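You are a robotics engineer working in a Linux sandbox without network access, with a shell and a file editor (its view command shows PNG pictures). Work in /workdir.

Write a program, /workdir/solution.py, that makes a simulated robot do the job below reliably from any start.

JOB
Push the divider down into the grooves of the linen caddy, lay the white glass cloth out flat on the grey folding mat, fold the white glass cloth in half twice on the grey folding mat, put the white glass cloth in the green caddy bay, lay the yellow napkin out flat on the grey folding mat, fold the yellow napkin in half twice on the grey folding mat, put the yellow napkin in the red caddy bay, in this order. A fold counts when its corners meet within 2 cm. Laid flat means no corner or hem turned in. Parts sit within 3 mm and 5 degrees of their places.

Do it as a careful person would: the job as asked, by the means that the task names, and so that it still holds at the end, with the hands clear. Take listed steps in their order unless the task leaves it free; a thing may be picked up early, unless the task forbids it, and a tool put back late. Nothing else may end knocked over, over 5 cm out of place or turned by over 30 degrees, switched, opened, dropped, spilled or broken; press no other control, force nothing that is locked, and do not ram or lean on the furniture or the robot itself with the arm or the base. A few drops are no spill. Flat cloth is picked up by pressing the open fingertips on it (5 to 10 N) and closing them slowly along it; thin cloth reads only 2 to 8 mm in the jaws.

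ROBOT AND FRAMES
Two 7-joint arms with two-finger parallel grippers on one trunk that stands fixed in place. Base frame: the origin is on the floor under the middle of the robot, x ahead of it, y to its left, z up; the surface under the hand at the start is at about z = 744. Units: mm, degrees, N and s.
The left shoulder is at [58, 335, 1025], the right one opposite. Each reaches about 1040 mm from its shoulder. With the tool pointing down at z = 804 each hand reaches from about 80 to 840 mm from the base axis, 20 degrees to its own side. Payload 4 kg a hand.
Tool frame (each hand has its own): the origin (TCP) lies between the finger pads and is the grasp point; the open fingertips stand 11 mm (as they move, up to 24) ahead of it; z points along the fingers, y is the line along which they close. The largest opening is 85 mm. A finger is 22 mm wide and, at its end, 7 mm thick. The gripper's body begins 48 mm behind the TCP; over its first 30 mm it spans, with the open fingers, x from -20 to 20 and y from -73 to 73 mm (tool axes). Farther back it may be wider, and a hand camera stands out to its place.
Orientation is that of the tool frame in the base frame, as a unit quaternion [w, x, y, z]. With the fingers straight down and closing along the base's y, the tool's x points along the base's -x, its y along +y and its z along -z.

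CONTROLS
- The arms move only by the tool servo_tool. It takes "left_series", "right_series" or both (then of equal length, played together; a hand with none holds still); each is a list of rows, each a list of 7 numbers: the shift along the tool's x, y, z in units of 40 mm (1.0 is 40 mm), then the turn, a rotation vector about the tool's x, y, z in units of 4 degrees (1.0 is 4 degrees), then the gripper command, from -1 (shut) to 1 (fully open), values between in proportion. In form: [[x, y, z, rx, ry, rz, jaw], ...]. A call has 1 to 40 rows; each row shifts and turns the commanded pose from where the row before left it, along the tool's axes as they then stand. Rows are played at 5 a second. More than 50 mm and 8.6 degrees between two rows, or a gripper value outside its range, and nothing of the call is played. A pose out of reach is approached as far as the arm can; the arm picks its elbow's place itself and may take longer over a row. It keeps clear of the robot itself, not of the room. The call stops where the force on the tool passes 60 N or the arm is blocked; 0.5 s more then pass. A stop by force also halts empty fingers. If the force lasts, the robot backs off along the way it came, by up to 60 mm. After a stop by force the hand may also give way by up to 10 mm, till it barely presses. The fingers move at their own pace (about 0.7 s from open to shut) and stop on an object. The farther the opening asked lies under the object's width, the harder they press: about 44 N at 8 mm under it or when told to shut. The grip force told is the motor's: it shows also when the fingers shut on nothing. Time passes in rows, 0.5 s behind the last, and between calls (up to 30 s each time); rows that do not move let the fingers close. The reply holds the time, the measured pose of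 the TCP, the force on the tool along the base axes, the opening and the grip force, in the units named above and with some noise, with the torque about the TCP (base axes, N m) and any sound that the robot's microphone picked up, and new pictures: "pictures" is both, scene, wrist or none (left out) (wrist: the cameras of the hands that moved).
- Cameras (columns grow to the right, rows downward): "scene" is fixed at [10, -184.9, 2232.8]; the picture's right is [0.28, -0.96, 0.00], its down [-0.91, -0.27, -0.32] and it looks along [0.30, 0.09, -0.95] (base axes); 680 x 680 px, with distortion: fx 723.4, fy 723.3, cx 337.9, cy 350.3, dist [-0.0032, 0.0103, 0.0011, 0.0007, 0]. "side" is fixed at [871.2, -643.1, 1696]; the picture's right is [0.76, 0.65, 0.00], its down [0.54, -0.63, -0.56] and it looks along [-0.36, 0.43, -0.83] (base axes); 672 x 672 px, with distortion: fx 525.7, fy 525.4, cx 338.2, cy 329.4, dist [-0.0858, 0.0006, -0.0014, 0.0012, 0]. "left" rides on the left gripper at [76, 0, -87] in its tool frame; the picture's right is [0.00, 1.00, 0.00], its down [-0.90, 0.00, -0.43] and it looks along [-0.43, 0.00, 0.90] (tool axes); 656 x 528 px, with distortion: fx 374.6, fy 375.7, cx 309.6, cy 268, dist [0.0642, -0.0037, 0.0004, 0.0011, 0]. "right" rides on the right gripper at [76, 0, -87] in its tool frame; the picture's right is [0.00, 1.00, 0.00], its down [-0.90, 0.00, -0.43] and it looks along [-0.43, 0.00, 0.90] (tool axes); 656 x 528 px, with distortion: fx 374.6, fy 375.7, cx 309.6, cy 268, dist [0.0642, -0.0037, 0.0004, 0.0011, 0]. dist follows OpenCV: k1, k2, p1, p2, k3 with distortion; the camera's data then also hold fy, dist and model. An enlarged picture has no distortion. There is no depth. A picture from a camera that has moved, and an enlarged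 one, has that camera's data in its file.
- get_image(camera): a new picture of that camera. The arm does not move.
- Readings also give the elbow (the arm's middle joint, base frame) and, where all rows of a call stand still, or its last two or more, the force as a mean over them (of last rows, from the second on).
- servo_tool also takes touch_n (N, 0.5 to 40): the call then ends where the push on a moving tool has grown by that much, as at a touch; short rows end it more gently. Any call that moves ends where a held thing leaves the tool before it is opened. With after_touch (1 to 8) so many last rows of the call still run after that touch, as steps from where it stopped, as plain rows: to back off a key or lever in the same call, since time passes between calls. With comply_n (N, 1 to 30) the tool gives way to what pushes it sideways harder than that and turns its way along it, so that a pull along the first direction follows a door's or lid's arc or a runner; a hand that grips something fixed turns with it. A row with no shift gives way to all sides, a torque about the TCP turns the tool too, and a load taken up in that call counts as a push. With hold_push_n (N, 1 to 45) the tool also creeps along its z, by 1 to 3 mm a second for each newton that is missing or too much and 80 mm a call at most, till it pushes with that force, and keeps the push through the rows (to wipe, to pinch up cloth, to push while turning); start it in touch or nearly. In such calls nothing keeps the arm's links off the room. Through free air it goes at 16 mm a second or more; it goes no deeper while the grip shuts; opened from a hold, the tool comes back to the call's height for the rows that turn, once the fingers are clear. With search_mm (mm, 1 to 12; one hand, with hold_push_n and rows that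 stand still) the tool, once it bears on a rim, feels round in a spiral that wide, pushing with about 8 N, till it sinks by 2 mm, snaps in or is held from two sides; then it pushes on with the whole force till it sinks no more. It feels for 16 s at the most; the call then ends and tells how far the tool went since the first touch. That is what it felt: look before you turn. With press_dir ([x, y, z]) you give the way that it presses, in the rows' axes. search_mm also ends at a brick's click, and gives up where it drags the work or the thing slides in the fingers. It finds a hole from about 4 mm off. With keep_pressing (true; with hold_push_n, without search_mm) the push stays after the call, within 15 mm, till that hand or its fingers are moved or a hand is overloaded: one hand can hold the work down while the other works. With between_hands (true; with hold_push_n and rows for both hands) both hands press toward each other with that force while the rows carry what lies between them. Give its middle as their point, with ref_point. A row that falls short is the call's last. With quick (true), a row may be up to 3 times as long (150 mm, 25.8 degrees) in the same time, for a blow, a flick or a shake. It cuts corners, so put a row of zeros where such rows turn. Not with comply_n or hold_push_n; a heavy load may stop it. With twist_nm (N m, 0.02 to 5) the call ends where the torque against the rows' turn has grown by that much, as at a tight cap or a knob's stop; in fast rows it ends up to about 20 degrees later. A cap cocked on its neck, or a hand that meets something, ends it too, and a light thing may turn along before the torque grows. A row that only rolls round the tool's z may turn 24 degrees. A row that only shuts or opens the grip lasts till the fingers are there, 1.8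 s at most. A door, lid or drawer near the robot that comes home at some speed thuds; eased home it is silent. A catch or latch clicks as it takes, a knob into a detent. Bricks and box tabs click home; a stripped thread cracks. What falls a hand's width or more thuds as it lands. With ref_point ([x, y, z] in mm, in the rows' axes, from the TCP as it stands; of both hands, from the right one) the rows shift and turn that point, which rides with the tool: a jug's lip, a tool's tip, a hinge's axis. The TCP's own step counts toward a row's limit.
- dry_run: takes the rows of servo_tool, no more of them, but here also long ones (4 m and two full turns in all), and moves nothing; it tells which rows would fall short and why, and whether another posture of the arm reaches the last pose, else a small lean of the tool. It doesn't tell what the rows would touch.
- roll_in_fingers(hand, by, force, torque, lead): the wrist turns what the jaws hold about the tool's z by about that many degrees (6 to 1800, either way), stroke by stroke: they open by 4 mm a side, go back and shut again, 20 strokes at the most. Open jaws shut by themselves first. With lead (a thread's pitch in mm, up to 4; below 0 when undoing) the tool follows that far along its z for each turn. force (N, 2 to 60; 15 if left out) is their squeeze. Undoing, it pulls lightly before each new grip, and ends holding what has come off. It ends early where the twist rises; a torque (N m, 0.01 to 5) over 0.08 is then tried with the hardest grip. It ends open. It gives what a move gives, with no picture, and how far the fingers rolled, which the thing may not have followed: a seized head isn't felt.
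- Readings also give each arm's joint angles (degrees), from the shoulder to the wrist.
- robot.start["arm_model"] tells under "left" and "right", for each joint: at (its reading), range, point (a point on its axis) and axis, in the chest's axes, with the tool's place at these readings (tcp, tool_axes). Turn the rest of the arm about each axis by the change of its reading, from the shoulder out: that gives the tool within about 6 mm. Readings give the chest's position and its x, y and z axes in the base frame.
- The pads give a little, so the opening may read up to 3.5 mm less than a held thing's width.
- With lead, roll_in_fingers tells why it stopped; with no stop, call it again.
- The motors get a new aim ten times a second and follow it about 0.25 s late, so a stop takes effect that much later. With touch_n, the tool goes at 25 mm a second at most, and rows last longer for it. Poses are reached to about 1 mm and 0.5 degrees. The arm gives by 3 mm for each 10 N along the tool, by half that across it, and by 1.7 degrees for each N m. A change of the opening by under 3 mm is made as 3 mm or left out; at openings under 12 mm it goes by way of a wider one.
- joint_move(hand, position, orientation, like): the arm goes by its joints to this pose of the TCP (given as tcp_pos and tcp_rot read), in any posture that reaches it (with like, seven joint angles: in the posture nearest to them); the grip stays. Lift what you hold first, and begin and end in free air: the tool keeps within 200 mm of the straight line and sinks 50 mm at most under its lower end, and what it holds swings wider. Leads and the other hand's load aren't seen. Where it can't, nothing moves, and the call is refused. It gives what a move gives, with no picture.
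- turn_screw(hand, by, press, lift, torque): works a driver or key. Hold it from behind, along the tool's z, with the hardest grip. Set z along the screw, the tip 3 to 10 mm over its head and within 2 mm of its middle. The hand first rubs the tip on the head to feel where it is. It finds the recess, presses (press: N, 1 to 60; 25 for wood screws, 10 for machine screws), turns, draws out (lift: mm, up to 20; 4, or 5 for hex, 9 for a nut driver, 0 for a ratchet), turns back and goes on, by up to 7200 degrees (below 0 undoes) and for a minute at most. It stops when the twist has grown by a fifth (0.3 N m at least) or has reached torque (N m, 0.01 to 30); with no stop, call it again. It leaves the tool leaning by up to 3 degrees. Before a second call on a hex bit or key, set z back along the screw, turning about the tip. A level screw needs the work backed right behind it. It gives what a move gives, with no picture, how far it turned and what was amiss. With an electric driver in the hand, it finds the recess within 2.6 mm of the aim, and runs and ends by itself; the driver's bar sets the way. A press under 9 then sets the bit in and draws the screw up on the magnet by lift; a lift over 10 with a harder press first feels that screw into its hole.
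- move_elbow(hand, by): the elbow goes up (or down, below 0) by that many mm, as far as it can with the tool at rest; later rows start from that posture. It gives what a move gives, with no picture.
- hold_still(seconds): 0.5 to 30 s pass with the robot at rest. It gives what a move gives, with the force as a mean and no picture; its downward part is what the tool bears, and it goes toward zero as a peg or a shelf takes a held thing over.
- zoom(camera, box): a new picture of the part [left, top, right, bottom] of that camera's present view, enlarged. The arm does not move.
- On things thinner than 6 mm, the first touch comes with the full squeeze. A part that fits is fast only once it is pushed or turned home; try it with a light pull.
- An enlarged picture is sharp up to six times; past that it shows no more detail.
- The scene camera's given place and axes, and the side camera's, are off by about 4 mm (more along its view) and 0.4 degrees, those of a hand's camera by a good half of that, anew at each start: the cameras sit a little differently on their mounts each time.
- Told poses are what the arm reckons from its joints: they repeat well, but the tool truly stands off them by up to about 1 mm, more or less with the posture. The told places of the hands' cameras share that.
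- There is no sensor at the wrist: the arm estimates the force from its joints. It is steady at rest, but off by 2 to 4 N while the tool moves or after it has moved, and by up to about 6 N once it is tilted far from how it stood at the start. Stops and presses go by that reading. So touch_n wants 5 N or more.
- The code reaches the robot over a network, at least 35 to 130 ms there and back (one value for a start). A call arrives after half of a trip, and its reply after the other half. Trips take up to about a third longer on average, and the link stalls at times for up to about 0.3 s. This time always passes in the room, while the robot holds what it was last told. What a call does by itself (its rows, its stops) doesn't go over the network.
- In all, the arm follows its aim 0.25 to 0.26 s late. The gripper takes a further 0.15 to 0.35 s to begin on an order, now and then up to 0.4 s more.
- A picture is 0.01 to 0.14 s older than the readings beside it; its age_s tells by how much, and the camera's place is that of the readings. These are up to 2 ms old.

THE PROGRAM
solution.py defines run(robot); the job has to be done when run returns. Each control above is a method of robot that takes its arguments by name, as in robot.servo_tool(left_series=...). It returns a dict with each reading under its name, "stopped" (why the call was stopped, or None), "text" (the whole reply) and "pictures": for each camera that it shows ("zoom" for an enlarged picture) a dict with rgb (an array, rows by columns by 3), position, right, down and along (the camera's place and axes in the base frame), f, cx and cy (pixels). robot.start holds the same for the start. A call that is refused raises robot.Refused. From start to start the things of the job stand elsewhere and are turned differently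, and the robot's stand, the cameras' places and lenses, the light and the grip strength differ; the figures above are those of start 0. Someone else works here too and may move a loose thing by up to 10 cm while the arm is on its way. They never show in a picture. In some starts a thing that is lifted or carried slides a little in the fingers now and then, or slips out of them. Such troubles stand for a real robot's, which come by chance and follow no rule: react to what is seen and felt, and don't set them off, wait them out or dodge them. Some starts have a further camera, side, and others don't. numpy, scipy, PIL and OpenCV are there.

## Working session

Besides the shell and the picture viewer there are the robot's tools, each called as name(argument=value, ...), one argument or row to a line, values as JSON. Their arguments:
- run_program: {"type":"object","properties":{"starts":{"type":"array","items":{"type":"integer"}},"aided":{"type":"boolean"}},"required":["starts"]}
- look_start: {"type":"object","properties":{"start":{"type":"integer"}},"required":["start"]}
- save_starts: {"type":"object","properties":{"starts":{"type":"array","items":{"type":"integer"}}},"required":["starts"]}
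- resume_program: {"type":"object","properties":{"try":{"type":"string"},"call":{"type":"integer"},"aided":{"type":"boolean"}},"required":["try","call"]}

Start 0 reads:
clock: 0.0
left_tcp_pos: [477.8, 257.7, 1076.8]
left_tcp_rot: [-0.002, -0.001, 1.0, 0.0]
left_ft_force: [0.0, 0.0, 0.0]
left_moment: [0.0, 0.0, 0.0]
left_width: 85.2
left_finger_force: 0.1
left_joint angles: [-22.0, 21.6, -46.9, 81.1, 15.6, 84.1, 155.4]
left_elbow: [196.9, 393.0, 1417.9]
right_tcp_pos: [517.2, -169.6, 1016.2]
right_tcp_rot: [0.0, 0.001, 1.0, 0.0]
right_ft_force: [0.0, 0.0, 0.0]
right_moment: [0.0, 0.0, 0.0]
right_width: 85.2
right_finger_force: 0.0
right_joint angles: [-5.7, 31.3, -42.3, 78.2, 20.9, 78.4, 143.4]
right_elbow: [273.0, -358.0, 1386.8]
chest position: [0.2, -0.0, 1024.7]
chest axes: [[1.0, 0.0004, 0.0], [-0.0004, 1.0, 0.0], [0.0, 0.0, 1.0]]
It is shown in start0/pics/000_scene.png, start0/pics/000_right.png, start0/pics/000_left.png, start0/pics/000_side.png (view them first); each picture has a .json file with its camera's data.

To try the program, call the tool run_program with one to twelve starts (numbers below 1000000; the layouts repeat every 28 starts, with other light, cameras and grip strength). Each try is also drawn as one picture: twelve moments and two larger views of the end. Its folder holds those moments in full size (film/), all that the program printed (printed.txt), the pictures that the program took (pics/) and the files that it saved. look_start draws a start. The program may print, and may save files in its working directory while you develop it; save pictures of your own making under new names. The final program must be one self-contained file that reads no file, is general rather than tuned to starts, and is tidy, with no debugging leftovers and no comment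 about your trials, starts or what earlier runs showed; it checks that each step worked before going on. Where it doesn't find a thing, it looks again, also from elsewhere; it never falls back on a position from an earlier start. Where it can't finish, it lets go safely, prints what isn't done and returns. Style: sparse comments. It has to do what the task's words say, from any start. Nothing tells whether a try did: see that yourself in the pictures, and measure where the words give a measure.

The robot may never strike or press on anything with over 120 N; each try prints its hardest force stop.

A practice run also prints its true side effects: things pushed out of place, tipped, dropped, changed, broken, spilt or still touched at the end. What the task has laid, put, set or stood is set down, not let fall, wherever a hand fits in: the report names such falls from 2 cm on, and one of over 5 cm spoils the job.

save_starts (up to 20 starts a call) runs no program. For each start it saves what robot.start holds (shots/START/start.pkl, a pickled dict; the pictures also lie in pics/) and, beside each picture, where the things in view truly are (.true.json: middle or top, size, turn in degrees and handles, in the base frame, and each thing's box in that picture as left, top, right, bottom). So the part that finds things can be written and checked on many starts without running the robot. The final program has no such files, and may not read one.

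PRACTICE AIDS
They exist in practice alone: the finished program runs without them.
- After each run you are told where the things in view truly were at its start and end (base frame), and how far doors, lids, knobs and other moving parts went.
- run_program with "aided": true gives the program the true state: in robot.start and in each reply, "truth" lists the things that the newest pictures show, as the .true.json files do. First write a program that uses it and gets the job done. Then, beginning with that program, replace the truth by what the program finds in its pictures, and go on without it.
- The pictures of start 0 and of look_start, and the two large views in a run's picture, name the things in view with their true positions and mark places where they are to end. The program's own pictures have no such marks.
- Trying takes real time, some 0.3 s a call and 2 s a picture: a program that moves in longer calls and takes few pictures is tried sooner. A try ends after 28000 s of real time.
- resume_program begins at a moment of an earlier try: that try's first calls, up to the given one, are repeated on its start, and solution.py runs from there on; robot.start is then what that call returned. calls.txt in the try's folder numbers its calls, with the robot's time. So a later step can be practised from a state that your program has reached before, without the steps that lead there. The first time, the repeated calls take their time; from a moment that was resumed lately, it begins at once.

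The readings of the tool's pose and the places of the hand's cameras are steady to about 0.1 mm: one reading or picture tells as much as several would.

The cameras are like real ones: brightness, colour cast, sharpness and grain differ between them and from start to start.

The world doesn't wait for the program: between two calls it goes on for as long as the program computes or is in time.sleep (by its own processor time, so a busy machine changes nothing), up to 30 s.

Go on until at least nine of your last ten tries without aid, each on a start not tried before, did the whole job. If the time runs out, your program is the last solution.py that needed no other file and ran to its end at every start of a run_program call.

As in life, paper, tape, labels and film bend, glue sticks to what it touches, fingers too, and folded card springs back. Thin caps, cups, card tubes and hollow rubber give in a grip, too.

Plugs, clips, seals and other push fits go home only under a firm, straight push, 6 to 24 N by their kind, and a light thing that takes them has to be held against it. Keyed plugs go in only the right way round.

```bash
cd /workdir; ls -laR . | head -50; nproc; free -g; python3 -c "import cv2, numpy, scipy; print(cv2.__version__, numpy.__version__, scipy.__version__)"; pip list 2>/dev/null
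```

```text
.:
total 16
drwxr-xr-x  4 agent agent 4096 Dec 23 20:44 .
drwxr-xr-x 22 root  root  4096 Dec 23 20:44 ..
drwxr-xr-x  2 agent agent 4096 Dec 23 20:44 pics
drwxr-xr-x  3 agent agent 4096 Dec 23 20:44 start0

./pics:
total 8
drwxr-xr-x 2 agent agent 4096 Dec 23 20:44 .
drwxr-xr-x 4 agent agent 4096 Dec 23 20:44 ..

./start0:
total 12
drwxr-xr-x 3 agent agent 4096 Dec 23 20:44 .
drwxr-xr-x 4 agent agent 4096 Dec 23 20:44 ..
drwxr-xr-x 2 agent agent 4096 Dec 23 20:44 pics

./start0/pics:
total 1952
drwxr-xr-x 2 agent agent   4096 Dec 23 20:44 .
drwxr-xr-x 3 agent agent   4096 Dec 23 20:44 ..
-rw-r--r-- 1 agent agent    271 Jan  1  1970 000_left.json
-rw-r--r-- 1 agent agent 371510 Jan  1  1970 000_left.png
-rw-r--r-- 1 agent agent    273 Jan  1  1970 000_right.json
-rw-r--r-- 1 agent agent 506128 Jan  1  1970 000_right.png
-rw-r--r-- 1 agent agent    274 Jan  1  1970 000_scene.json
-rw-r--r-- 1 agent agent 523818 Jan  1  1970 000_scene.png
-rw-r--r-- 1 agent agent    273 Jan  1  1970 000_side.json
-rw-r--r-- 1 agent agent 569095 Jan  1  1970 000_side.png
2
               total        used        free      shared  buff/cache   available
Mem:               3           0           3           0           0           3
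Swap:              0           0           0
4.12.0 2.3.5 1.16.1
```

View /workdir/start0/pics/000_scene.png

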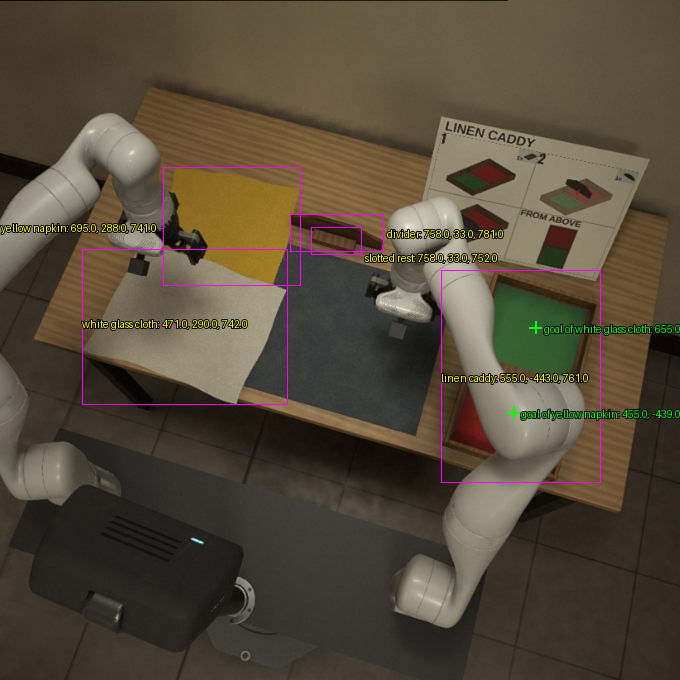

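View /workdir/start0/pics/000_side.png

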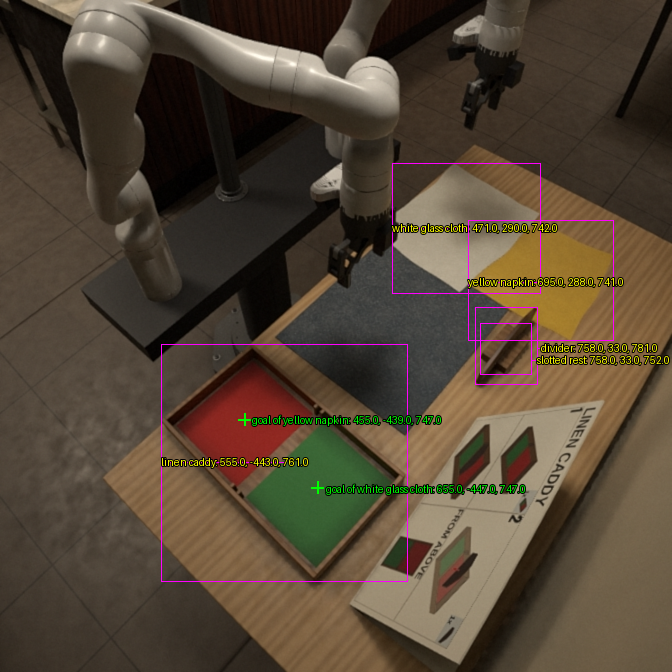

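View /workdir/start0/pics/000_left.png

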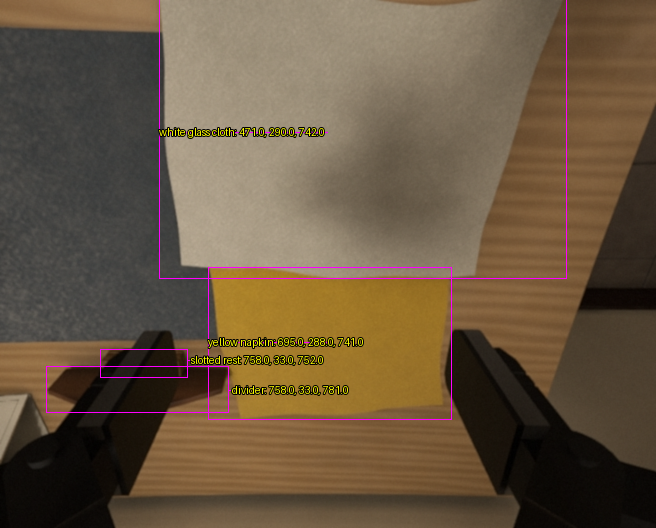

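View /workdir/start0/pics/000_right.png

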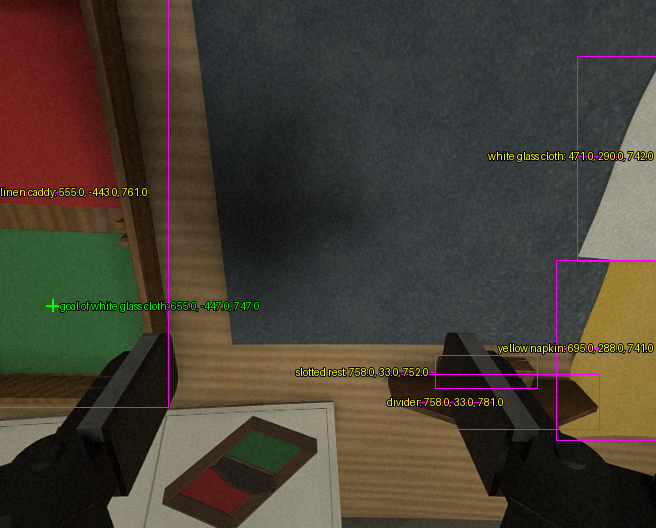

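save_starts(
  starts=[0,1,2,3,4,5,6,7,8,9,10,11,12,13],
)

```text
shots/0: start.pkl, pics/000_scene.true.json, pics/000_right.true.json, pics/000_left.true.json, pics/000_side.true.json
shots/1: start.pkl, pics/000_scene.true.json, pics/000_right.true.json, pics/000_left.true.json, pics/000_side.true.json
shots/2: start.pkl, pics/000_scene.true.json, pics/000_right.true.json, pics/000_left.true.json, pics/000_side.true.json
shots/3: start.pkl, pics/000_scene.true.json, pics/000_right.true.json, pics/000_left.true.json, pics/000_side.true.json
shots/4: start.pkl, pics/000_scene.true.json, pics/000_right.true.json, pics/000_left.true.json, pics/000_side.true.json
shots/5: start.pkl, pics/000_scene.true.json, pics/000_right.true.json, pics/000_left.true.json, pics/000_side.true.json
shots/6: start.pkl, pics/000_scene.true.json, pics/000_right.true.json, pics/000_left.true.json, pics/000_side.true.json
shots/7: start.pkl, pics/000_scene.true.json, pics/000_right.true.json, pics/000_left.true.json, pics/000_side.true.json
shots/8: start.pkl, pics/000_scene.true.json, pics/000_right.true.json, pics/000_left.true.json, pics/000_side.true.json
shots/9: start.pkl, pics/000_scene.true.json, pics/000_right.true.json, pics/000_left.true.json, pics/000_side.true.json
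shots/10: start.pkl, pics/000_scene.true.json, pics/000_right.true.json, pics/000_left.true.json, pics/000_side.true.json
shots/11: start.pkl, pics/000_scene.true.json, pics/000_right.true.json, pics/000_left.true.json, pics/000_side.true.json
shots/12: start.pkl, pics/000_scene.true.json, pics/000_right.true.json, pics/000_left.true.json, pics/000_side.true.json
shots/13: start.pkl, pics/000_scene.true.json, pics/000_right.true.json, pics/000_left.true.json, pics/000_side.true.json
```

```bash
cd /workdir; cat start0/pics/*.json; ls -R shots | head -40
```

```text
{"position": [402.1, 258.0, 1164.6], "right": [-0.0022, 1.0, 0.0006], "down": [0.9039, 0.0016, 0.4277], "along": [0.4277, 0.0015, -0.9039], "f": 374.6, "cx": 309.6, "cy": 268.0, "fy": 375.7, "dist": [0.0642, -0.0037, 0.0004, 0.0011, 0], "model": "radial", "age_s": 0.076}{"position": [442.3, -170.0, 1103.2], "right": [0.0007, 1.0, 0.0003], "down": [0.9027, -0.0008, 0.4302], "along": [0.4302, -0.0001, -0.9027], "f": 374.6, "cx": 309.6, "cy": 268.0, "fy": 375.7, "dist": [0.0642, -0.0037, 0.0004, 0.0011, 0], "model": "radial", "age_s": 0.088}{"position": [10.0, -184.9, 2232.8], "right": [0.2818, -0.9595, 0.0], "down": [-0.9104, -0.2673, -0.3157], "along": [0.3029, 0.0889, -0.9489], "f": 723.4, "cx": 337.9, "cy": 350.3, "fy": 723.3, "dist": [-0.0032, 0.0103, 0.0011, 0.0007, 0], "model": "radial", "age_s": 0.087}{"position": [871.2, -643.1, 1696.0], "right": [0.7629, 0.6466, 0.0], "down": [0.5368, -0.6334, -0.5574], "along": [-0.3604, 0.4252, -0.8303], "f": 525.7, "cx": 338.2, "cy": 329.4, "fy": 525.4, "dist": [-0.0858, 0.0006, -0.0014, 0.0012, 0], "model": "radial", "age_s": 0.1}shots:
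0
1
10
11
12
13
2
3
4
5
6
7
8
9

shots/0:
pics
start.pkl

shots/0/pics:
000_left.json
000_left.png
000_left.true.json
000_right.json
000_right.png
000_right.true.json
000_scene.json
000_scene.png
000_scene.true.json
000_side.json
000_side.png
000_side.true.json

shots/1:
pics
start.pkl

shots/1/pics:
000_left.json
```

save_starts(
  starts=[14,15,16,17,18,19,20,21,22,23,24,25,26,27],
)

```text
shots/14: start.pkl, pics/000_scene.true.json, pics/000_right.true.json, pics/000_left.true.json, pics/000_side.true.json
shots/15: start.pkl, pics/000_scene.true.json, pics/000_right.true.json, pics/000_left.true.json, pics/000_side.true.json
shots/16: start.pkl, pics/000_scene.true.json, pics/000_right.true.json, pics/000_left.true.json, pics/000_side.true.json
shots/17: start.pkl, pics/000_scene.true.json, pics/000_right.true.json, pics/000_left.true.json, pics/000_side.true.json
shots/18: start.pkl, pics/000_scene.true.json, pics/000_right.true.json, pics/000_left.true.json, pics/000_side.true.json
shots/19: start.pkl, pics/000_scene.true.json, pics/000_right.true.json, pics/000_left.true.json, pics/000_side.true.json
shots/20: start.pkl, pics/000_scene.true.json, pics/000_right.true.json, pics/000_left.true.json, pics/000_side.true.json
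shots/21: start.pkl, pics/000_scene.true.json, pics/000_right.true.json, pics/000_left.true.json, pics/000_side.true.json
shots/22: start.pkl, pics/000_scene.true.json, pics/000_right.true.json, pics/000_left.true.json, pics/000_side.true.json
shots/23: start.pkl, pics/000_scene.true.json, pics/000_right.true.json, pics/000_left.true.json, pics/000_side.true.json
shots/24: start.pkl, pics/000_scene.true.json, pics/000_right.true.json, pics/000_left.true.json, pics/000_side.true.json
shots/25: start.pkl, pics/000_scene.true.json, pics/000_right.true.json, pics/000_left.true.json, pics/000_side.true.json
shots/26: start.pkl, pics/000_scene.true.json, pics/000_right.true.json, pics/000_left.true.json, pics/000_side.true.json
shots/27: start.pkl, pics/000_scene.true.json, pics/000_right.true.json, pics/000_left.true.json, pics/000_side.true.json
```

```bash
cd /workdir; cat shots/0/pics/000_scene.true.json; echo; python3 -c "
import pickle
d=pickle.load(open('shots/0/start.pkl','rb'))
for k,v in d.items():
    if k=='pictures':
        for c,p in v.items(): print(c,{a:(b if a!='rgb' else b.shape) for a,b in p.items()})
    else: print(k,repr(v))
"
```

```text
{"time_s": 0.0, "things": [{"name": "linen caddy", "centre": [555.0, -443.0, 761.0], "size": [236.0, 406.0, 42.0], "yaw": 88.0, "tilt": 0, "foot_top_z": [740.0, 782.0], "box": [441, 270, 600, 482]}, {"name": "divider", "centre": [758.0, 33.0, 781.0], "size": [218.0, 8.0, 70.0], "yaw": -91.0, "tilt": 0, "foot_top_z": [746.0, 816.0], "box": [290, 214, 383, 251]}, {"name": "white glass cloth", "centre": [471.0, 290.0, 742.0], "corners": [[319.0, 124.0, 738.0], [597.0, 101.0, 745.0], [615.0, 462.0, 741.0], [336.0, 484.0, 741.0]], "top_z": 746.0, "own_corners": [[336.0, 484.0, 741.0], [319.0, 124.0, 738.0], [597.0, 101.0,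 745.0], [615.0, 462.0, 741.0]], "lies_open": 1.0, "box": [82, 249, 287, 404]}, {"name": "grey folding mat", "top": [535.0, -45.0, 744.0], "size": [430.0, 350.0], "yaw": -90.0}, {"name": "green caddy bay", "top": [655.0, -447.0, 747.0], "size": [214.0, 186.0], "yaw": 88.0}, {"name": "yellow napkin", "centre": [695.0, 288.0, 741.0], "corners": [[524.0, 430.0, 741.0], [553.0, 129.0, 745.0], [856.0, 152.0, 741.0], [826.0, 453.0, 742.0]], "top_z": 745.0, "own_corners": [[524.0, 430.0, 741.0], [553.0, 129.0, 745.0], [856.0, 152.0, 741.0], [826.0, 453.0, 742.0]], "lies_open": 1.0, "box": [163, 167, 300, 285]}, {"name": "red caddy bay", "top": [455.0, -439.0, 747.0], "size": [214.0, 186.0], "yaw": 88.0}, {"name": "slotted rest", "centre": [758.0, 33.0, 752.0], "size": [100.0, 60.0, 24.0], "yaw": -91.0, "tilt": 0, "foot_top_z": [740.0, 764.0], "box": [311, 227, 361, 254]}]}
stopped None
text 'clock: 0.0\nleft_tcp_pos: [477.8, 257.7, 1076.8]\nleft_tcp_rot: [-0.002, -0.001, 1.0, 0.0]\nleft_ft_force: [0.0, 0.0, 0.0]\nleft_moment: [0.0, 0.0, 0.0]\nleft_width: 85.2\nleft_finger_force: 0.1\nleft_joint angles: [-22.0, 21.6, -46.9, 81.1, 15.6, 84.1, 155.4]\nleft_elbow: [196.9, 393.0, 1417.9]\nright_tcp_pos: [517.2, -169.6, 1016.2]\nright_tcp_rot: [0.0, 0.001, 1.0, 0.0]\nright_ft_force: [0.0, 0.0, 0.0]\nright_moment: [0.0, 0.0, 0.0]\nright_width: 85.2\nright_finger_force: 0.0\nright_joint angles: [-5.7, 31.3, -42.3, 78.2, 20.9, 78.4, 143.4]\nright_elbow: [273.0, -358.0, 1386.8]\nchest position: [0.2, -0.0, 1024.7]\nchest axes: [[1.0, 0.0004, 0.0], [-0.0004, 1.0, 0.0], [0.0, 0.0, 1.0]]'
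clock 0.0
left_tcp_pos [477.8, 257.7, 1076.8]
left_tcp_rot [-0.002, -0.001, 1.0, 0.0]
left_ft_force [0.0, 0.0, 0.0]
left_moment [0.0, 0.0, 0.0]
left_width 85.2
left_finger_force 0.1
left_joint angles [-22.0, 21.6, -46.9, 81.1, 15.6, 84.1, 155.4]
left_elbow [196.9, 393.0, 1417.9]
right_tcp_pos [517.2, -169.6, 1016.2]
right_tcp_rot [0.0, 0.001, 1.0, 0.0]
right_ft_force [0.0, 0.0, 0.0]
right_moment [0.0, 0.0, 0.0]
right_width 85.2
right_finger_force 0.0
right_joint angles [-5.7, 31.3, -42.3, 78.2, 20.9, 78.4, 143.4]
right_elbow [273.0, -358.0, 1386.8]
chest position [0.2, -0.0, 1024.7]
chest axes [[1.0, 0.0004, 0.0], [-0.0004, 1.0, 0.0], [0.0, 0.0, 1.0]]
scene {'position': array([  10. , -184.9, 2232.8]), 'right': array([ 0.2818, -0.9595,  0.    ]), 'down': array([-0.9104, -0.2673, -0.3157]), 'along': array([ 0.3029,  0.0889, -0.9489]), 'f': 723.4, 'cx': 337.9, 'cy': 350.3, 'fy': 723.3, 'dist': array([-0.0032,  0.0103,  0.0011,  0.0007,  0.    ]), 'model': 'radial', 'age_s': 0.087, 'rgb': (680, 680, 3)}
right {'position': array([ 442.3, -170. , 1103.2]), 'right': array([7.e-04, 1.e+00, 3.e-04]), 'down': array([ 9.027e-01, -8.000e-04,  4.302e-01]), 'along': array([ 4.302e-01, -1.000e-04, -9.027e-01]), 'f': 374.6, 'cx': 309.6, 'cy': 268.0, 'fy': 375.7, 'dist': array([ 0.0642, -0.0037,  0.0004,  0.0011,  0.    ]), 'model': 'radial', 'age_s': 0.088, 'rgb': (528, 656, 3)}
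left {'position': array([ 402.1,  258. , 1164.6]), 'right': array([-2.2e-03,  1.0e+00,  6.0e-04]), 'down': array([0.9039, 0.0016, 0.4277]), 'along': array([ 0.4277,  0.0015, -0.9039]), 'f': 374.6, 'cx': 309.6, 'cy': 268.0, 'fy': 375.7, 'dist': array([ 0.0642, -0.0037,  0.0004,  0.0011,  0.    ]), 'model': 'radial', 'age_s': 0.076, 'rgb': (528, 656, 3)}
side {'position': array([ 871.2, -643.1, 1696. ]), 'right': array([0.7629, 0.6466, 0.    ]), 'down': array([ 0.5368, -0.6334, -0.5574]), 'along': array([-0.3604,  0.4252, -0.8303]), 'f': 525.7, 'cx': 338.2, 'cy': 329.4, 'fy': 525.4, 'dist': array([-0.0858,  0.0006, -0.0014,  0.0012,  0.    ]), 'model': 'radial', 'age_s': 0.1, 'rgb': (672, 672, 3)}
arm_model {'left': {'at': [-22.01, 21.64, -46.94, 81.12, 15.63, 84.11, 155.42], 'range': [[-175.0, 175.0], [-126.0, 126.0], [-175.0, 175.0], [2.0, 145.0], [-175.0, 175.0], [-117.0, 117.0], [-175.0, 175.0]], 'point': [[60.0, 330.0, -128.4], [58.0, 335.0, 0.0], [127.5, 370.0, 195.6], [197.0, 393.4, 392.8], [383.2, 301.6, 372.6], [479.0, 257.7, 361.5], [478.4, 257.5, 194.0]], 'axis': [[0.0, 0.0, -1.0], [-0.3748, 0.9271, 0.0], [0.3418, 0.1382, 0.9295], [0.3738, 0.8875, -0.2694], [0.9047, -0.4129, -0.1053], [0.4151, 0.9098, -0.0015], [-0.003, -0.0003, -1.0]], 'slides': [False, False, False, False, False, False, False], 'tcp': [478.0, 257.5, 52.0], 'tool_axes': [[-1.0, -0.001, 0.003], [-0.001, 1.0, -0.0003], [-0.003, -0.0003, -1.0]]}, 'right': {'at': [-5.71, 31.26, -42.26, 78.19, 20.89, 78.42, 143.39], 'range': [[-175.0, 175.0], [-126.0, 126.0], [-175.0, 175.0], [2.0, 145.0], [-175.0, 175.0], [-117.0, 117.0], [-175.0, 175.0]], 'point': [[60.0, -330.0, -128.4], [59.5, -335.3, 0.0], [167.5, -352.6, 179.8], [272.9, -358.4, 361.9], [433.9, -231.8, 322.2], [517.2, -170.0, 300.9], [517.1, -169.9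, 133.5]], 'axis': [[0.0, 0.0, 1.0], [0.0995, 0.995, 0.0], [-0.5164, 0.0517, -0.8548], [-0.4983, 0.7936, 0.349], [-0.7874, -0.5828, 0.201], [-0.595, 0.8037, -0.0003], [0.0, 0.0004, 1.0]], 'slides': [False, False, False, False, False, False, False], 'tcp': [517.1, -169.9, -8.6], 'tool_axes': [[-1.0, 0.0017, 0.0], [0.0017, 1.0, -0.0004], [0.0, -0.0004, -1.0]]}}
```

```bash
cd /workdir; python3 -c "
import json,pickle,glob
for s in range(28):
    d=pickle.load(open(f'shots/{s}/start.pkl','rb'))
    T={}
    for f in glob.glob(f'shots/{s}/pics/*.true.json'):
        for t in json.load(open(f))['things']: T[t['name']]=t
    print('==',s,list(d['pictures']),d['pictures']['scene']['position'],d['pictures']['scene']['rgb'].shape, d['left_tcp_pos'],d['right_tcp_pos'],d['chest position'])
    for n,t in sorted(T.items()):
        if 'corners' in t: print('  ',n[:6],[[int(x) for x in c] for c in t['own_corners']],t['lies_open'],t['top_z'])
        else: print('  ',n[:9],t.get('centre',t.get('top')),t['size'],t['yaw'],t.get('foot_top_z',''))
" | head -135
python3 -c "
from PIL import Image
for k in range(3):
    W=Image.new('RGB',(4*500,3*500))
    for i in range(12):
        s=k*12+i
        if s>27: break
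        W.paste(Image.open(f'/workdir/shots/{s}/pics/000_scene.png').resize((500,500)),((i%4)*500,(i//4)*500))
    W.save(f'/workdir/pics/m{k}.png')
"
```

```text
== 0 ['scene', 'right', 'left', 'side'] [  10.  -184.9 2232.8] (680, 680, 3) [477.8, 257.7, 1076.8] [517.2, -169.6, 1016.2] [0.2, -0.0, 1024.7]
   divider [758.0, 33.0, 781.0] [218.0, 8.0, 70.0] -91.0 [746.0, 816.0]
   green cad [655.0, -447.0, 747.0] [214.0, 186.0] 88.0 
   grey fold [535.0, -45.0, 744.0] [430.0, 350.0] -90.0 
   linen cad [555.0, -443.0, 761.0] [236.0, 406.0, 42.0] 88.0 [740.0, 782.0]
   red caddy [455.0, -439.0, 747.0] [214.0, 186.0] 88.0 
   slotted r [758.0, 33.0, 752.0] [100.0, 60.0, 24.0] -91.0 [740.0, 764.0]
   white  [[336, 484, 741], [319, 124, 738], [597, 101, 745], [615, 462, 741]] 1.0 746.0
   yellow [[524, 430, 741], [553, 129, 745], [856, 152, 741], [826, 453, 742]] 1.0 745.0
== 1 ['scene', 'right', 'left', 'side'] [ 302.4 -334.1 1951.8] (680, 680, 3) [532.6, 103.7, 994.9] [452.7, -301.0, 1056.7] [-0.0, 0.1, 1024.8]
   divider [782.0, -137.0, 781.0] [218.0, 8.0, 70.0] -112.0 [746.0, 816.0]
   green cad [465.0, -593.0, 747.0] [214.0, 186.0] -84.0 
   grey fold [535.0, -195.0, 744.0] [430.0, 350.0] -90.0 
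   linen cad [565.0, -583.0, 761.0] [236.0, 406.0, 42.0] -84.0 [740.0, 782.0]
   red caddy [664.0, -573.0, 747.0] [214.0, 186.0] -84.0 
   slotted r [782.0, -137.0, 752.0] [100.0, 60.0, 24.0] -112.0 [740.0, 764.0]
   white  [[320, 367, 740], [331, 6, 741], [611, 7, 748], [599, 368, 741]] 1.0 748.0
   yellow [[537, 360, 741], [515, 58, 741], [818, 31, 741], [839, 333, 742]] 1.0 742.0
== 2 ['scene', 'right', 'left', 'side'] [  88.5 -337.1 2275.6] (680, 680, 3) [447.5, 105.5, 1062.9] [474.6, -264.7, 1062.2] [-0.3, -0.2, 1024.7]
   divider [734.0, -129.0, 781.0] [218.0, 8.0, 70.0] -87.0 [746.0, 816.0]
   green cad [430.0, -520.0, 747.0] [214.0, 186.0] -96.0 
   grey fold [485.0, -145.0, 744.0] [430.0, 350.0] -90.0 
   linen cad [530.0, -530.0, 761.0] [236.0, 406.0, 42.0] -96.0 [740.0, 782.0]
   red caddy [629.0, -540.0, 747.0] [214.0, 186.0] -96.0 
   slotted r [734.0, -129.0, 752.0] [100.0, 60.0, 24.0] -87.0 [740.0, 764.0]
   white  [[290, 407, 741], [298, 47, 744], [579, 44, 748], [570, 405, 741]] 1.0 748.0
   yellow [[581, 348, 741], [564, 46, 745], [867, 23, 741], [884, 325, 742]] 1.0 745.0
== 3 ['scene', 'right', 'left', 'side'] [ 375.7 -379.6 1937.2] (680, 680, 3) [515.0, 172.3, 1018.3] [494.6, -293.5, 999.5] [-0.1, -0.1, 1024.8]
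   divider [817.0, -36.0, 781.0] [218.0, 8.0, 70.0] -87.0 [746.0, 816.0]
   green cad [718.0, -489.0, 747.0] [214.0, 186.0] 78.0 
   grey fold [585.0, -95.0, 744.0] [430.0, 350.0] -90.0 
   linen cad [620.0, -468.0, 761.0] [236.0, 406.0, 42.0] 78.0 [740.0, 782.0]
   red caddy [522.0, -448.0, 747.0] [214.0, 186.0] 78.0 
   white  [[382, 471, 741], [408, 111, 747], [688, 123, 746], [662, 483, 741]] 1.0 748.0
   yellow [[588, 372, 741], [686, 86, 746], [975, 178, 741], [877, 464, 742]] 1.0 746.0
== 4 ['scene', 'right', 'left', 'side'] [ 270.7 -249.8 1921.7] (680, 680, 3) [499.6, 213.5, 987.0] [294.1, -585.4, 1089.8] [-0.1, 0.0, 1025.0]
   divider [837.0, -29.0, 781.0] [218.0, 8.0, 70.0] -100.0 [746.0, 816.0]
   green cad [544.0, -457.0, 747.0] [214.0, 186.0] -87.0 
   grey fold [585.0, -95.0, 744.0] [430.0, 350.0] -90.0 
   linen cad [644.0, -452.0, 761.0] [236.0, 406.0, 42.0] -87.0 [740.0, 782.0]
   red caddy [744.0, -447.0, 747.0] [214.0, 186.0] -87.0 
   white  [[446, 505, 741], [357, 156, 733], [624, 77, 745], [715, 426, 742]] 1.0 747.0
   yellow [[678, 458, 741], [616, 162, 741], [912, 94, 741], [973, 390, 742]] 1.0 742.0
== 5 ['scene', 'right', 'left', 'side'] [ 219.7 -493.8 2254.2] (680, 680, 3) [504.7, 201.1, 1026.8] [497.1, -219.3, 1040.1] [0.1, 0.0, 1024.9]
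   divider [831.0, -66.0, 781.0] [218.0, 8.0, 70.0] -92.0 [746.0, 816.0]
   green cad [533.0, -479.0, 747.0] [214.0, 186.0] -97.0 
   grey fold [585.0, -95.0, 744.0] [430.0, 350.0] -90.0 
   linen cad [632.0, -492.0, 761.0] [236.0, 406.0, 42.0] -97.0 [740.0, 782.0]
   red caddy [731.0, -505.0, 747.0] [214.0, 186.0] -97.0 
   white  [[378, 507, 741], [387, 146, 741], [667, 144, 742], [657, 506, 741]] 1.0 743.0
   yellow [[602, 406, 741], [584, 105, 746], [886, 79, 741], [905, 381, 742]] 1.0 746.0
== 6 ['scene', 'right', 'left', 'side'] [ 208.  -511.1 1950.5] (680, 680, 3) [429.0, 164.9, 1070.8] [483.8, -246.5, 1069.1] [0.1, 0.1, 1024.8]
   divider [746.0, -59.0, 781.0] [218.0, 8.0, 70.0] -74.0 [746.0, 816.0]
   green cad [506.0, -433.0, 747.0] [214.0, 186.0] -173.0 
   grey fold [485.0, -95.0, 744.0] [430.0, 350.0] -90.0 
   leaflet [790.0, -409.0, 873.0] [420.0, 193.0, 265.0] -87.0 [740.0, 1005.0]
   linen cad [518.0, -532.0, 761.0] [236.0, 406.0, 42.0] -173.0 [740.0, 782.0]
   red caddy [530.0, -631.0, 747.0] [214.0, 186.0] -173.0 
   white  [[302, 433, 741], [318, 72, 745], [599, 76, 746], [582, 437, 742]] 1.0 746.0
   yellow [[557, 464, 741], [533, 163, 741], [835, 133, 741], [859, 435, 742]] 1.0 742.0
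== 7 ['scene', 'right', 'left', 'side'] [  54.9 -173.3 2261.8] (680, 680, 3) [486.1, 242.7, 1010.1] [515.3, -173.3, 1037.1] [-0.2, -0.1, 1024.8]
   divider [755.0, -75.0, 781.0] [218.0, 8.0, 70.0] -82.0 [746.0, 816.0]
   green cad [481.0, -435.0, 747.0] [214.0, 186.0] -95.0 
   grey fold [535.0, -45.0, 744.0] [430.0, 350.0] -90.0 
   linen cad [581.0, -443.0, 761.0] [236.0, 406.0, 42.0] -95.0 [740.0, 782.0]
   red caddy [681.0, -452.0, 747.0] [214.0, 186.0] -95.0 
   slotted r [755.0, -75.0, 752.0] [100.0, 60.0, 24.0] -82.0 [740.0, 764.0]
   white  [[370, 585, 741], [312, 229, 734], [585, 174, 743], [644, 530, 741]] 1.0 743.0
   yellow [[606, 501, 741], [547, 205, 741], [844, 140, 741], [902, 437, 742]] 1.0 746.0
== 8 ['scene', 'right', 'left', 'side'] [ 622.2 -231.2 2293. ] (680, 680, 3) [374.6, 29.5, 1039.2] [442.9, -443.7, 1059.5] [-0.1, -0.0, 1024.7]
   divider [662.0, -155.0, 781.0] [218.0, 8.0, 70.0] -79.0 [746.0, 816.0]
   green cad [384.0, -576.0, 747.0] [214.0, 186.0] -92.0 
   grey fold [435.0, -195.0, 744.0] [430.0, 350.0] -90.0 
   leaflet [814.0, -479.0, 873.0] [420.0, 193.0, 265.0] -90.0 [740.0, 1005.0]
   linen cad [484.0, -579.0, 761.0] [236.0, 406.0, 42.0] -92.0 [740.0, 782.0]
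   red caddy [583.0, -582.0, 747.0] [214.0, 186.0] -92.0 
   slotted r [662.0, -155.0, 752.0] [100.0, 60.0, 24.0] -79.0 [740.0, 764.0]
   white  [[197, 332, 706], [292, -10, 745], [561, 69, 742], [448, 412, 741]] 1.0 747.0
   yellow [[500, 307, 741], [496, 5, 746], [800, -5, 741], [804, 297, 742]] 1.0 746.0
== 9 ['scene', 'right', 'left', 'side'] [ 279.5 -289.3 1926.1] (680, 680, 3) [497.1, 219.5, 1016.6] [498.3, -216.9, 1036.3] [0.1, 0.0, 1025.0]
   divider [706.0, -34.0, 781.0] [218.0, 8.0, 70.0] -92.0 [746.0, 816.0]
   green cad [416.0, -383.0, 747.0] [214.0, 186.0] -87.0 
   grey fold [485.0, 5.0, 744.0] [430.0, 350.0] -90.0 
   leaflet [857.0, -289.0, 873.0] [420.0, 193.0, 265.0] -92.0 [740.0, 1005.0]
   linen cad [516.0, -378.0, 761.0] [236.0, 406.0, 42.0] -87.0 [740.0, 782.0]
   red caddy [616.0, -373.0, 747.0] [214.0, 186.0] -87.0 
   slotted r [706.0, -34.0, 752.0] [100.0, 60.0, 24.0] -92.0 [740.0, 764.0]
   white  [[255, 530, 720], [281, 171, 741], [560, 188, 747], [526, 548, 741]] 1.0 747.0
   yellow [[463, 492, 741], [545, 201, 745], [839, 278, 741], [756, 569, 742]] 1.0 746.0
== 10 ['scene', 'right', 'left', 'side'] [ 237.7  -41.  1951.3] (680, 680, 3) [498.9, 215.4, 1012.8] [479.5, -256.0, 1077.2] [0.0, 0.1, 1025.0]
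   divider [711.0, -80.0, 781.0] [218.0, 8.0, 70.0] -93.0 [746.0, 816.0]
   green cad [424.0, -477.0, 747.0] [214.0, 186.0] -83.0 
   grey fold [485.0, -95.0, 744.0] [430.0, 350.0] -90.0 
   linen cad [524.0, -465.0, 761.0] [236.0, 406.0, 42.0] -83.0 [740.0, 782.0]
   red caddy [623.0, -452.0, 747.0] [214.0, 186.0] -83.0 
   slotted r [711.0, -80.0, 752.0] [100.0, 60.0, 24.0] -93.0 [740.0, 764.0]
   white  [[274, 474, 741], [281, 114, 741], [561, 111, 750], [553, 472, 741]] 1.0 750.0
   yellow [[512, 397, 741], [552, 97, 746], [854, 131, 741], [814, 431, 742]] 1.0 746.0
== 11 ['scene', 'right', 'left', 'side'] [  96.  -257.8 2291.2] (680, 680, 3) [504.6, 202.6, 1029.1] [469.5, -273.6, 1067.7] [-0.0, -0.1, 1024.9]
   divider [715.0, -19.0, 781.0] [218.0, 8.0, 70.0] -75.0 [746.0, 816.0]
   green cad [429.0, -503.0, 747.0] [214.0, 186.0] -80.0 
   grey fold [485.0, -95.0, 744.0] [430.0, 350.0] -90.0 
   linen cad [528.0, -486.0, 761.0] [236.0, 406.0, 42.0] -80.0 [740.0, 782.0]
   red caddy [626.0, -469.0, 747.0] [214.0, 186.0] -80.0 
   slotted r [715.0, -19.0, 752.0] [100.0, 60.0, 24.0] -75.0 [740.0, 764.0]
   white  [[297, 499, 741], [320, 139, 741], [600, 148, 741], [576, 509, 741]] 1.0 743.0
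   yellow [[515, 493, 741], [495, 192, 741], [798, 166, 741], [817, 468, 742]] 1.0 742.0
== 12 ['scene', 'right', 'left', 'side'] [ 306.5 -131.9 1939. ] (680, 680, 3) [490.6, 234.1, 1026.3] [510.1, -187.6, 1032.5] [-0.1, -0.0, 1024.9]
   divider [741.0, -45.0, 781.0] [218.0, 8.0, 70.0] -90.0 [746.0, 816.0]
   green cad [492.0, -417.0, 747.0] [214.0, 186.0] -91.0 
   grey fold [535.0, -45.0, 744.0] [430.0, 350.0] -90.0 
   linen cad [592.0, -418.0, 761.0] [236.0, 406.0, 42.0] -91.0 [740.0, 782.0]
   red caddy [692.0, -419.0, 747.0] [214.0, 186.0] -91.0 
   slotted r [741.0, -45.0, 752.0] [100.0, 60.0, 24.0] -90.0 [740.0, 764.0]
   white  [[307, 504, 732], [364, 149, 745], [642, 185, 743], [582, 542, 741]] 1.0 747.0
   yellow [[668, 523, 741], [542, 248, 741], [815, 116, 741], [941, 391, 742]] 1.0 746.0
== 13 ['scene', 'right', 'left', 'side'] [ 476.7 -446.  1929.6] (680, 680, 3) [517.0, 167.3, 1041.3] [484.2, -247.0, 1064.2] [-0.2, 0.0, 1024.7]
   divider [658.0, -112.0, 781.0] [218.0, 8.0, 70.0] -103.0 [746.0, 816.0]
   green cad [381.0, -501.0, 747.0] [214.0, 186.0] -80.0 
   grey fold [435.0, -95.0, 744.0] [430.0, 350.0] -90.0 
   leaflet [814.0, -370.0, 873.0] [420.0, 193.0, 265.0] -90.0 [740.0, 1005.0]
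   linen cad [479.0, -484.0, 761.0] [236.0, 406.0, 42.0] -80.0 [740.0, 782.0]
   red caddy [578.0, -468.0, 747.0] [214.0, 186.0] -80.0 
   slotted r [658.0, -112.0, 752.0] [100.0, 60.0, 24.0] -103.0 [740.0, 764.0]
   white  [[221, 462, 740], [258, 103, 746], [538, 123, 744], [500, 482, 741]] 1.0 747.0
   yellow [[423, 422, 741], [502, 131, 741], [797, 204, 741], [717, 496, 742]] 1.0 742.0
== 14 ['scene', 'right', 'left', 'side'] [ 267.1 -456.3 1889. ] (680, 680, 3) [441.3, 129.0, 1086.9] [488.2, -239.1, 988.4] [0.2, 0.0, 1024.8]
   divider [796.0, -82.0, 781.0] [218.0, 8.0, 70.0] -90.0 [746.0, 816.0]
   green cad [501.0, -521.0, 747.0] [214.0, 186.0] -89.0 
   grey fold [585.0, -145.0, 744.0] [430.0, 350.0] -90.0 
   linen cad [601.0, -518.0, 761.0] [236.0, 406.0, 42.0] -89.0 [740.0, 782.0]
   red caddy [701.0, -516.0, 747.0] [214.0, 186.0] -89.0 
   slotted r [796.0, -82.0, 752.0] [100.0, 60.0, 24.0] -90.0 [740.0, 764.0]
   white  [[379, 413, 741], [382, 52, 741], [662, 46, 746], [659, 407, 742]] 1.0 746.0
   yellow [[592, 405, 741], [630, 105, 741], [932, 138, 741], [893, 438, 742]] 1.0 742.0Exception ignored on flushing sys.stdout:
BrokenPipeError: [Errno 32] Broken pipe
```

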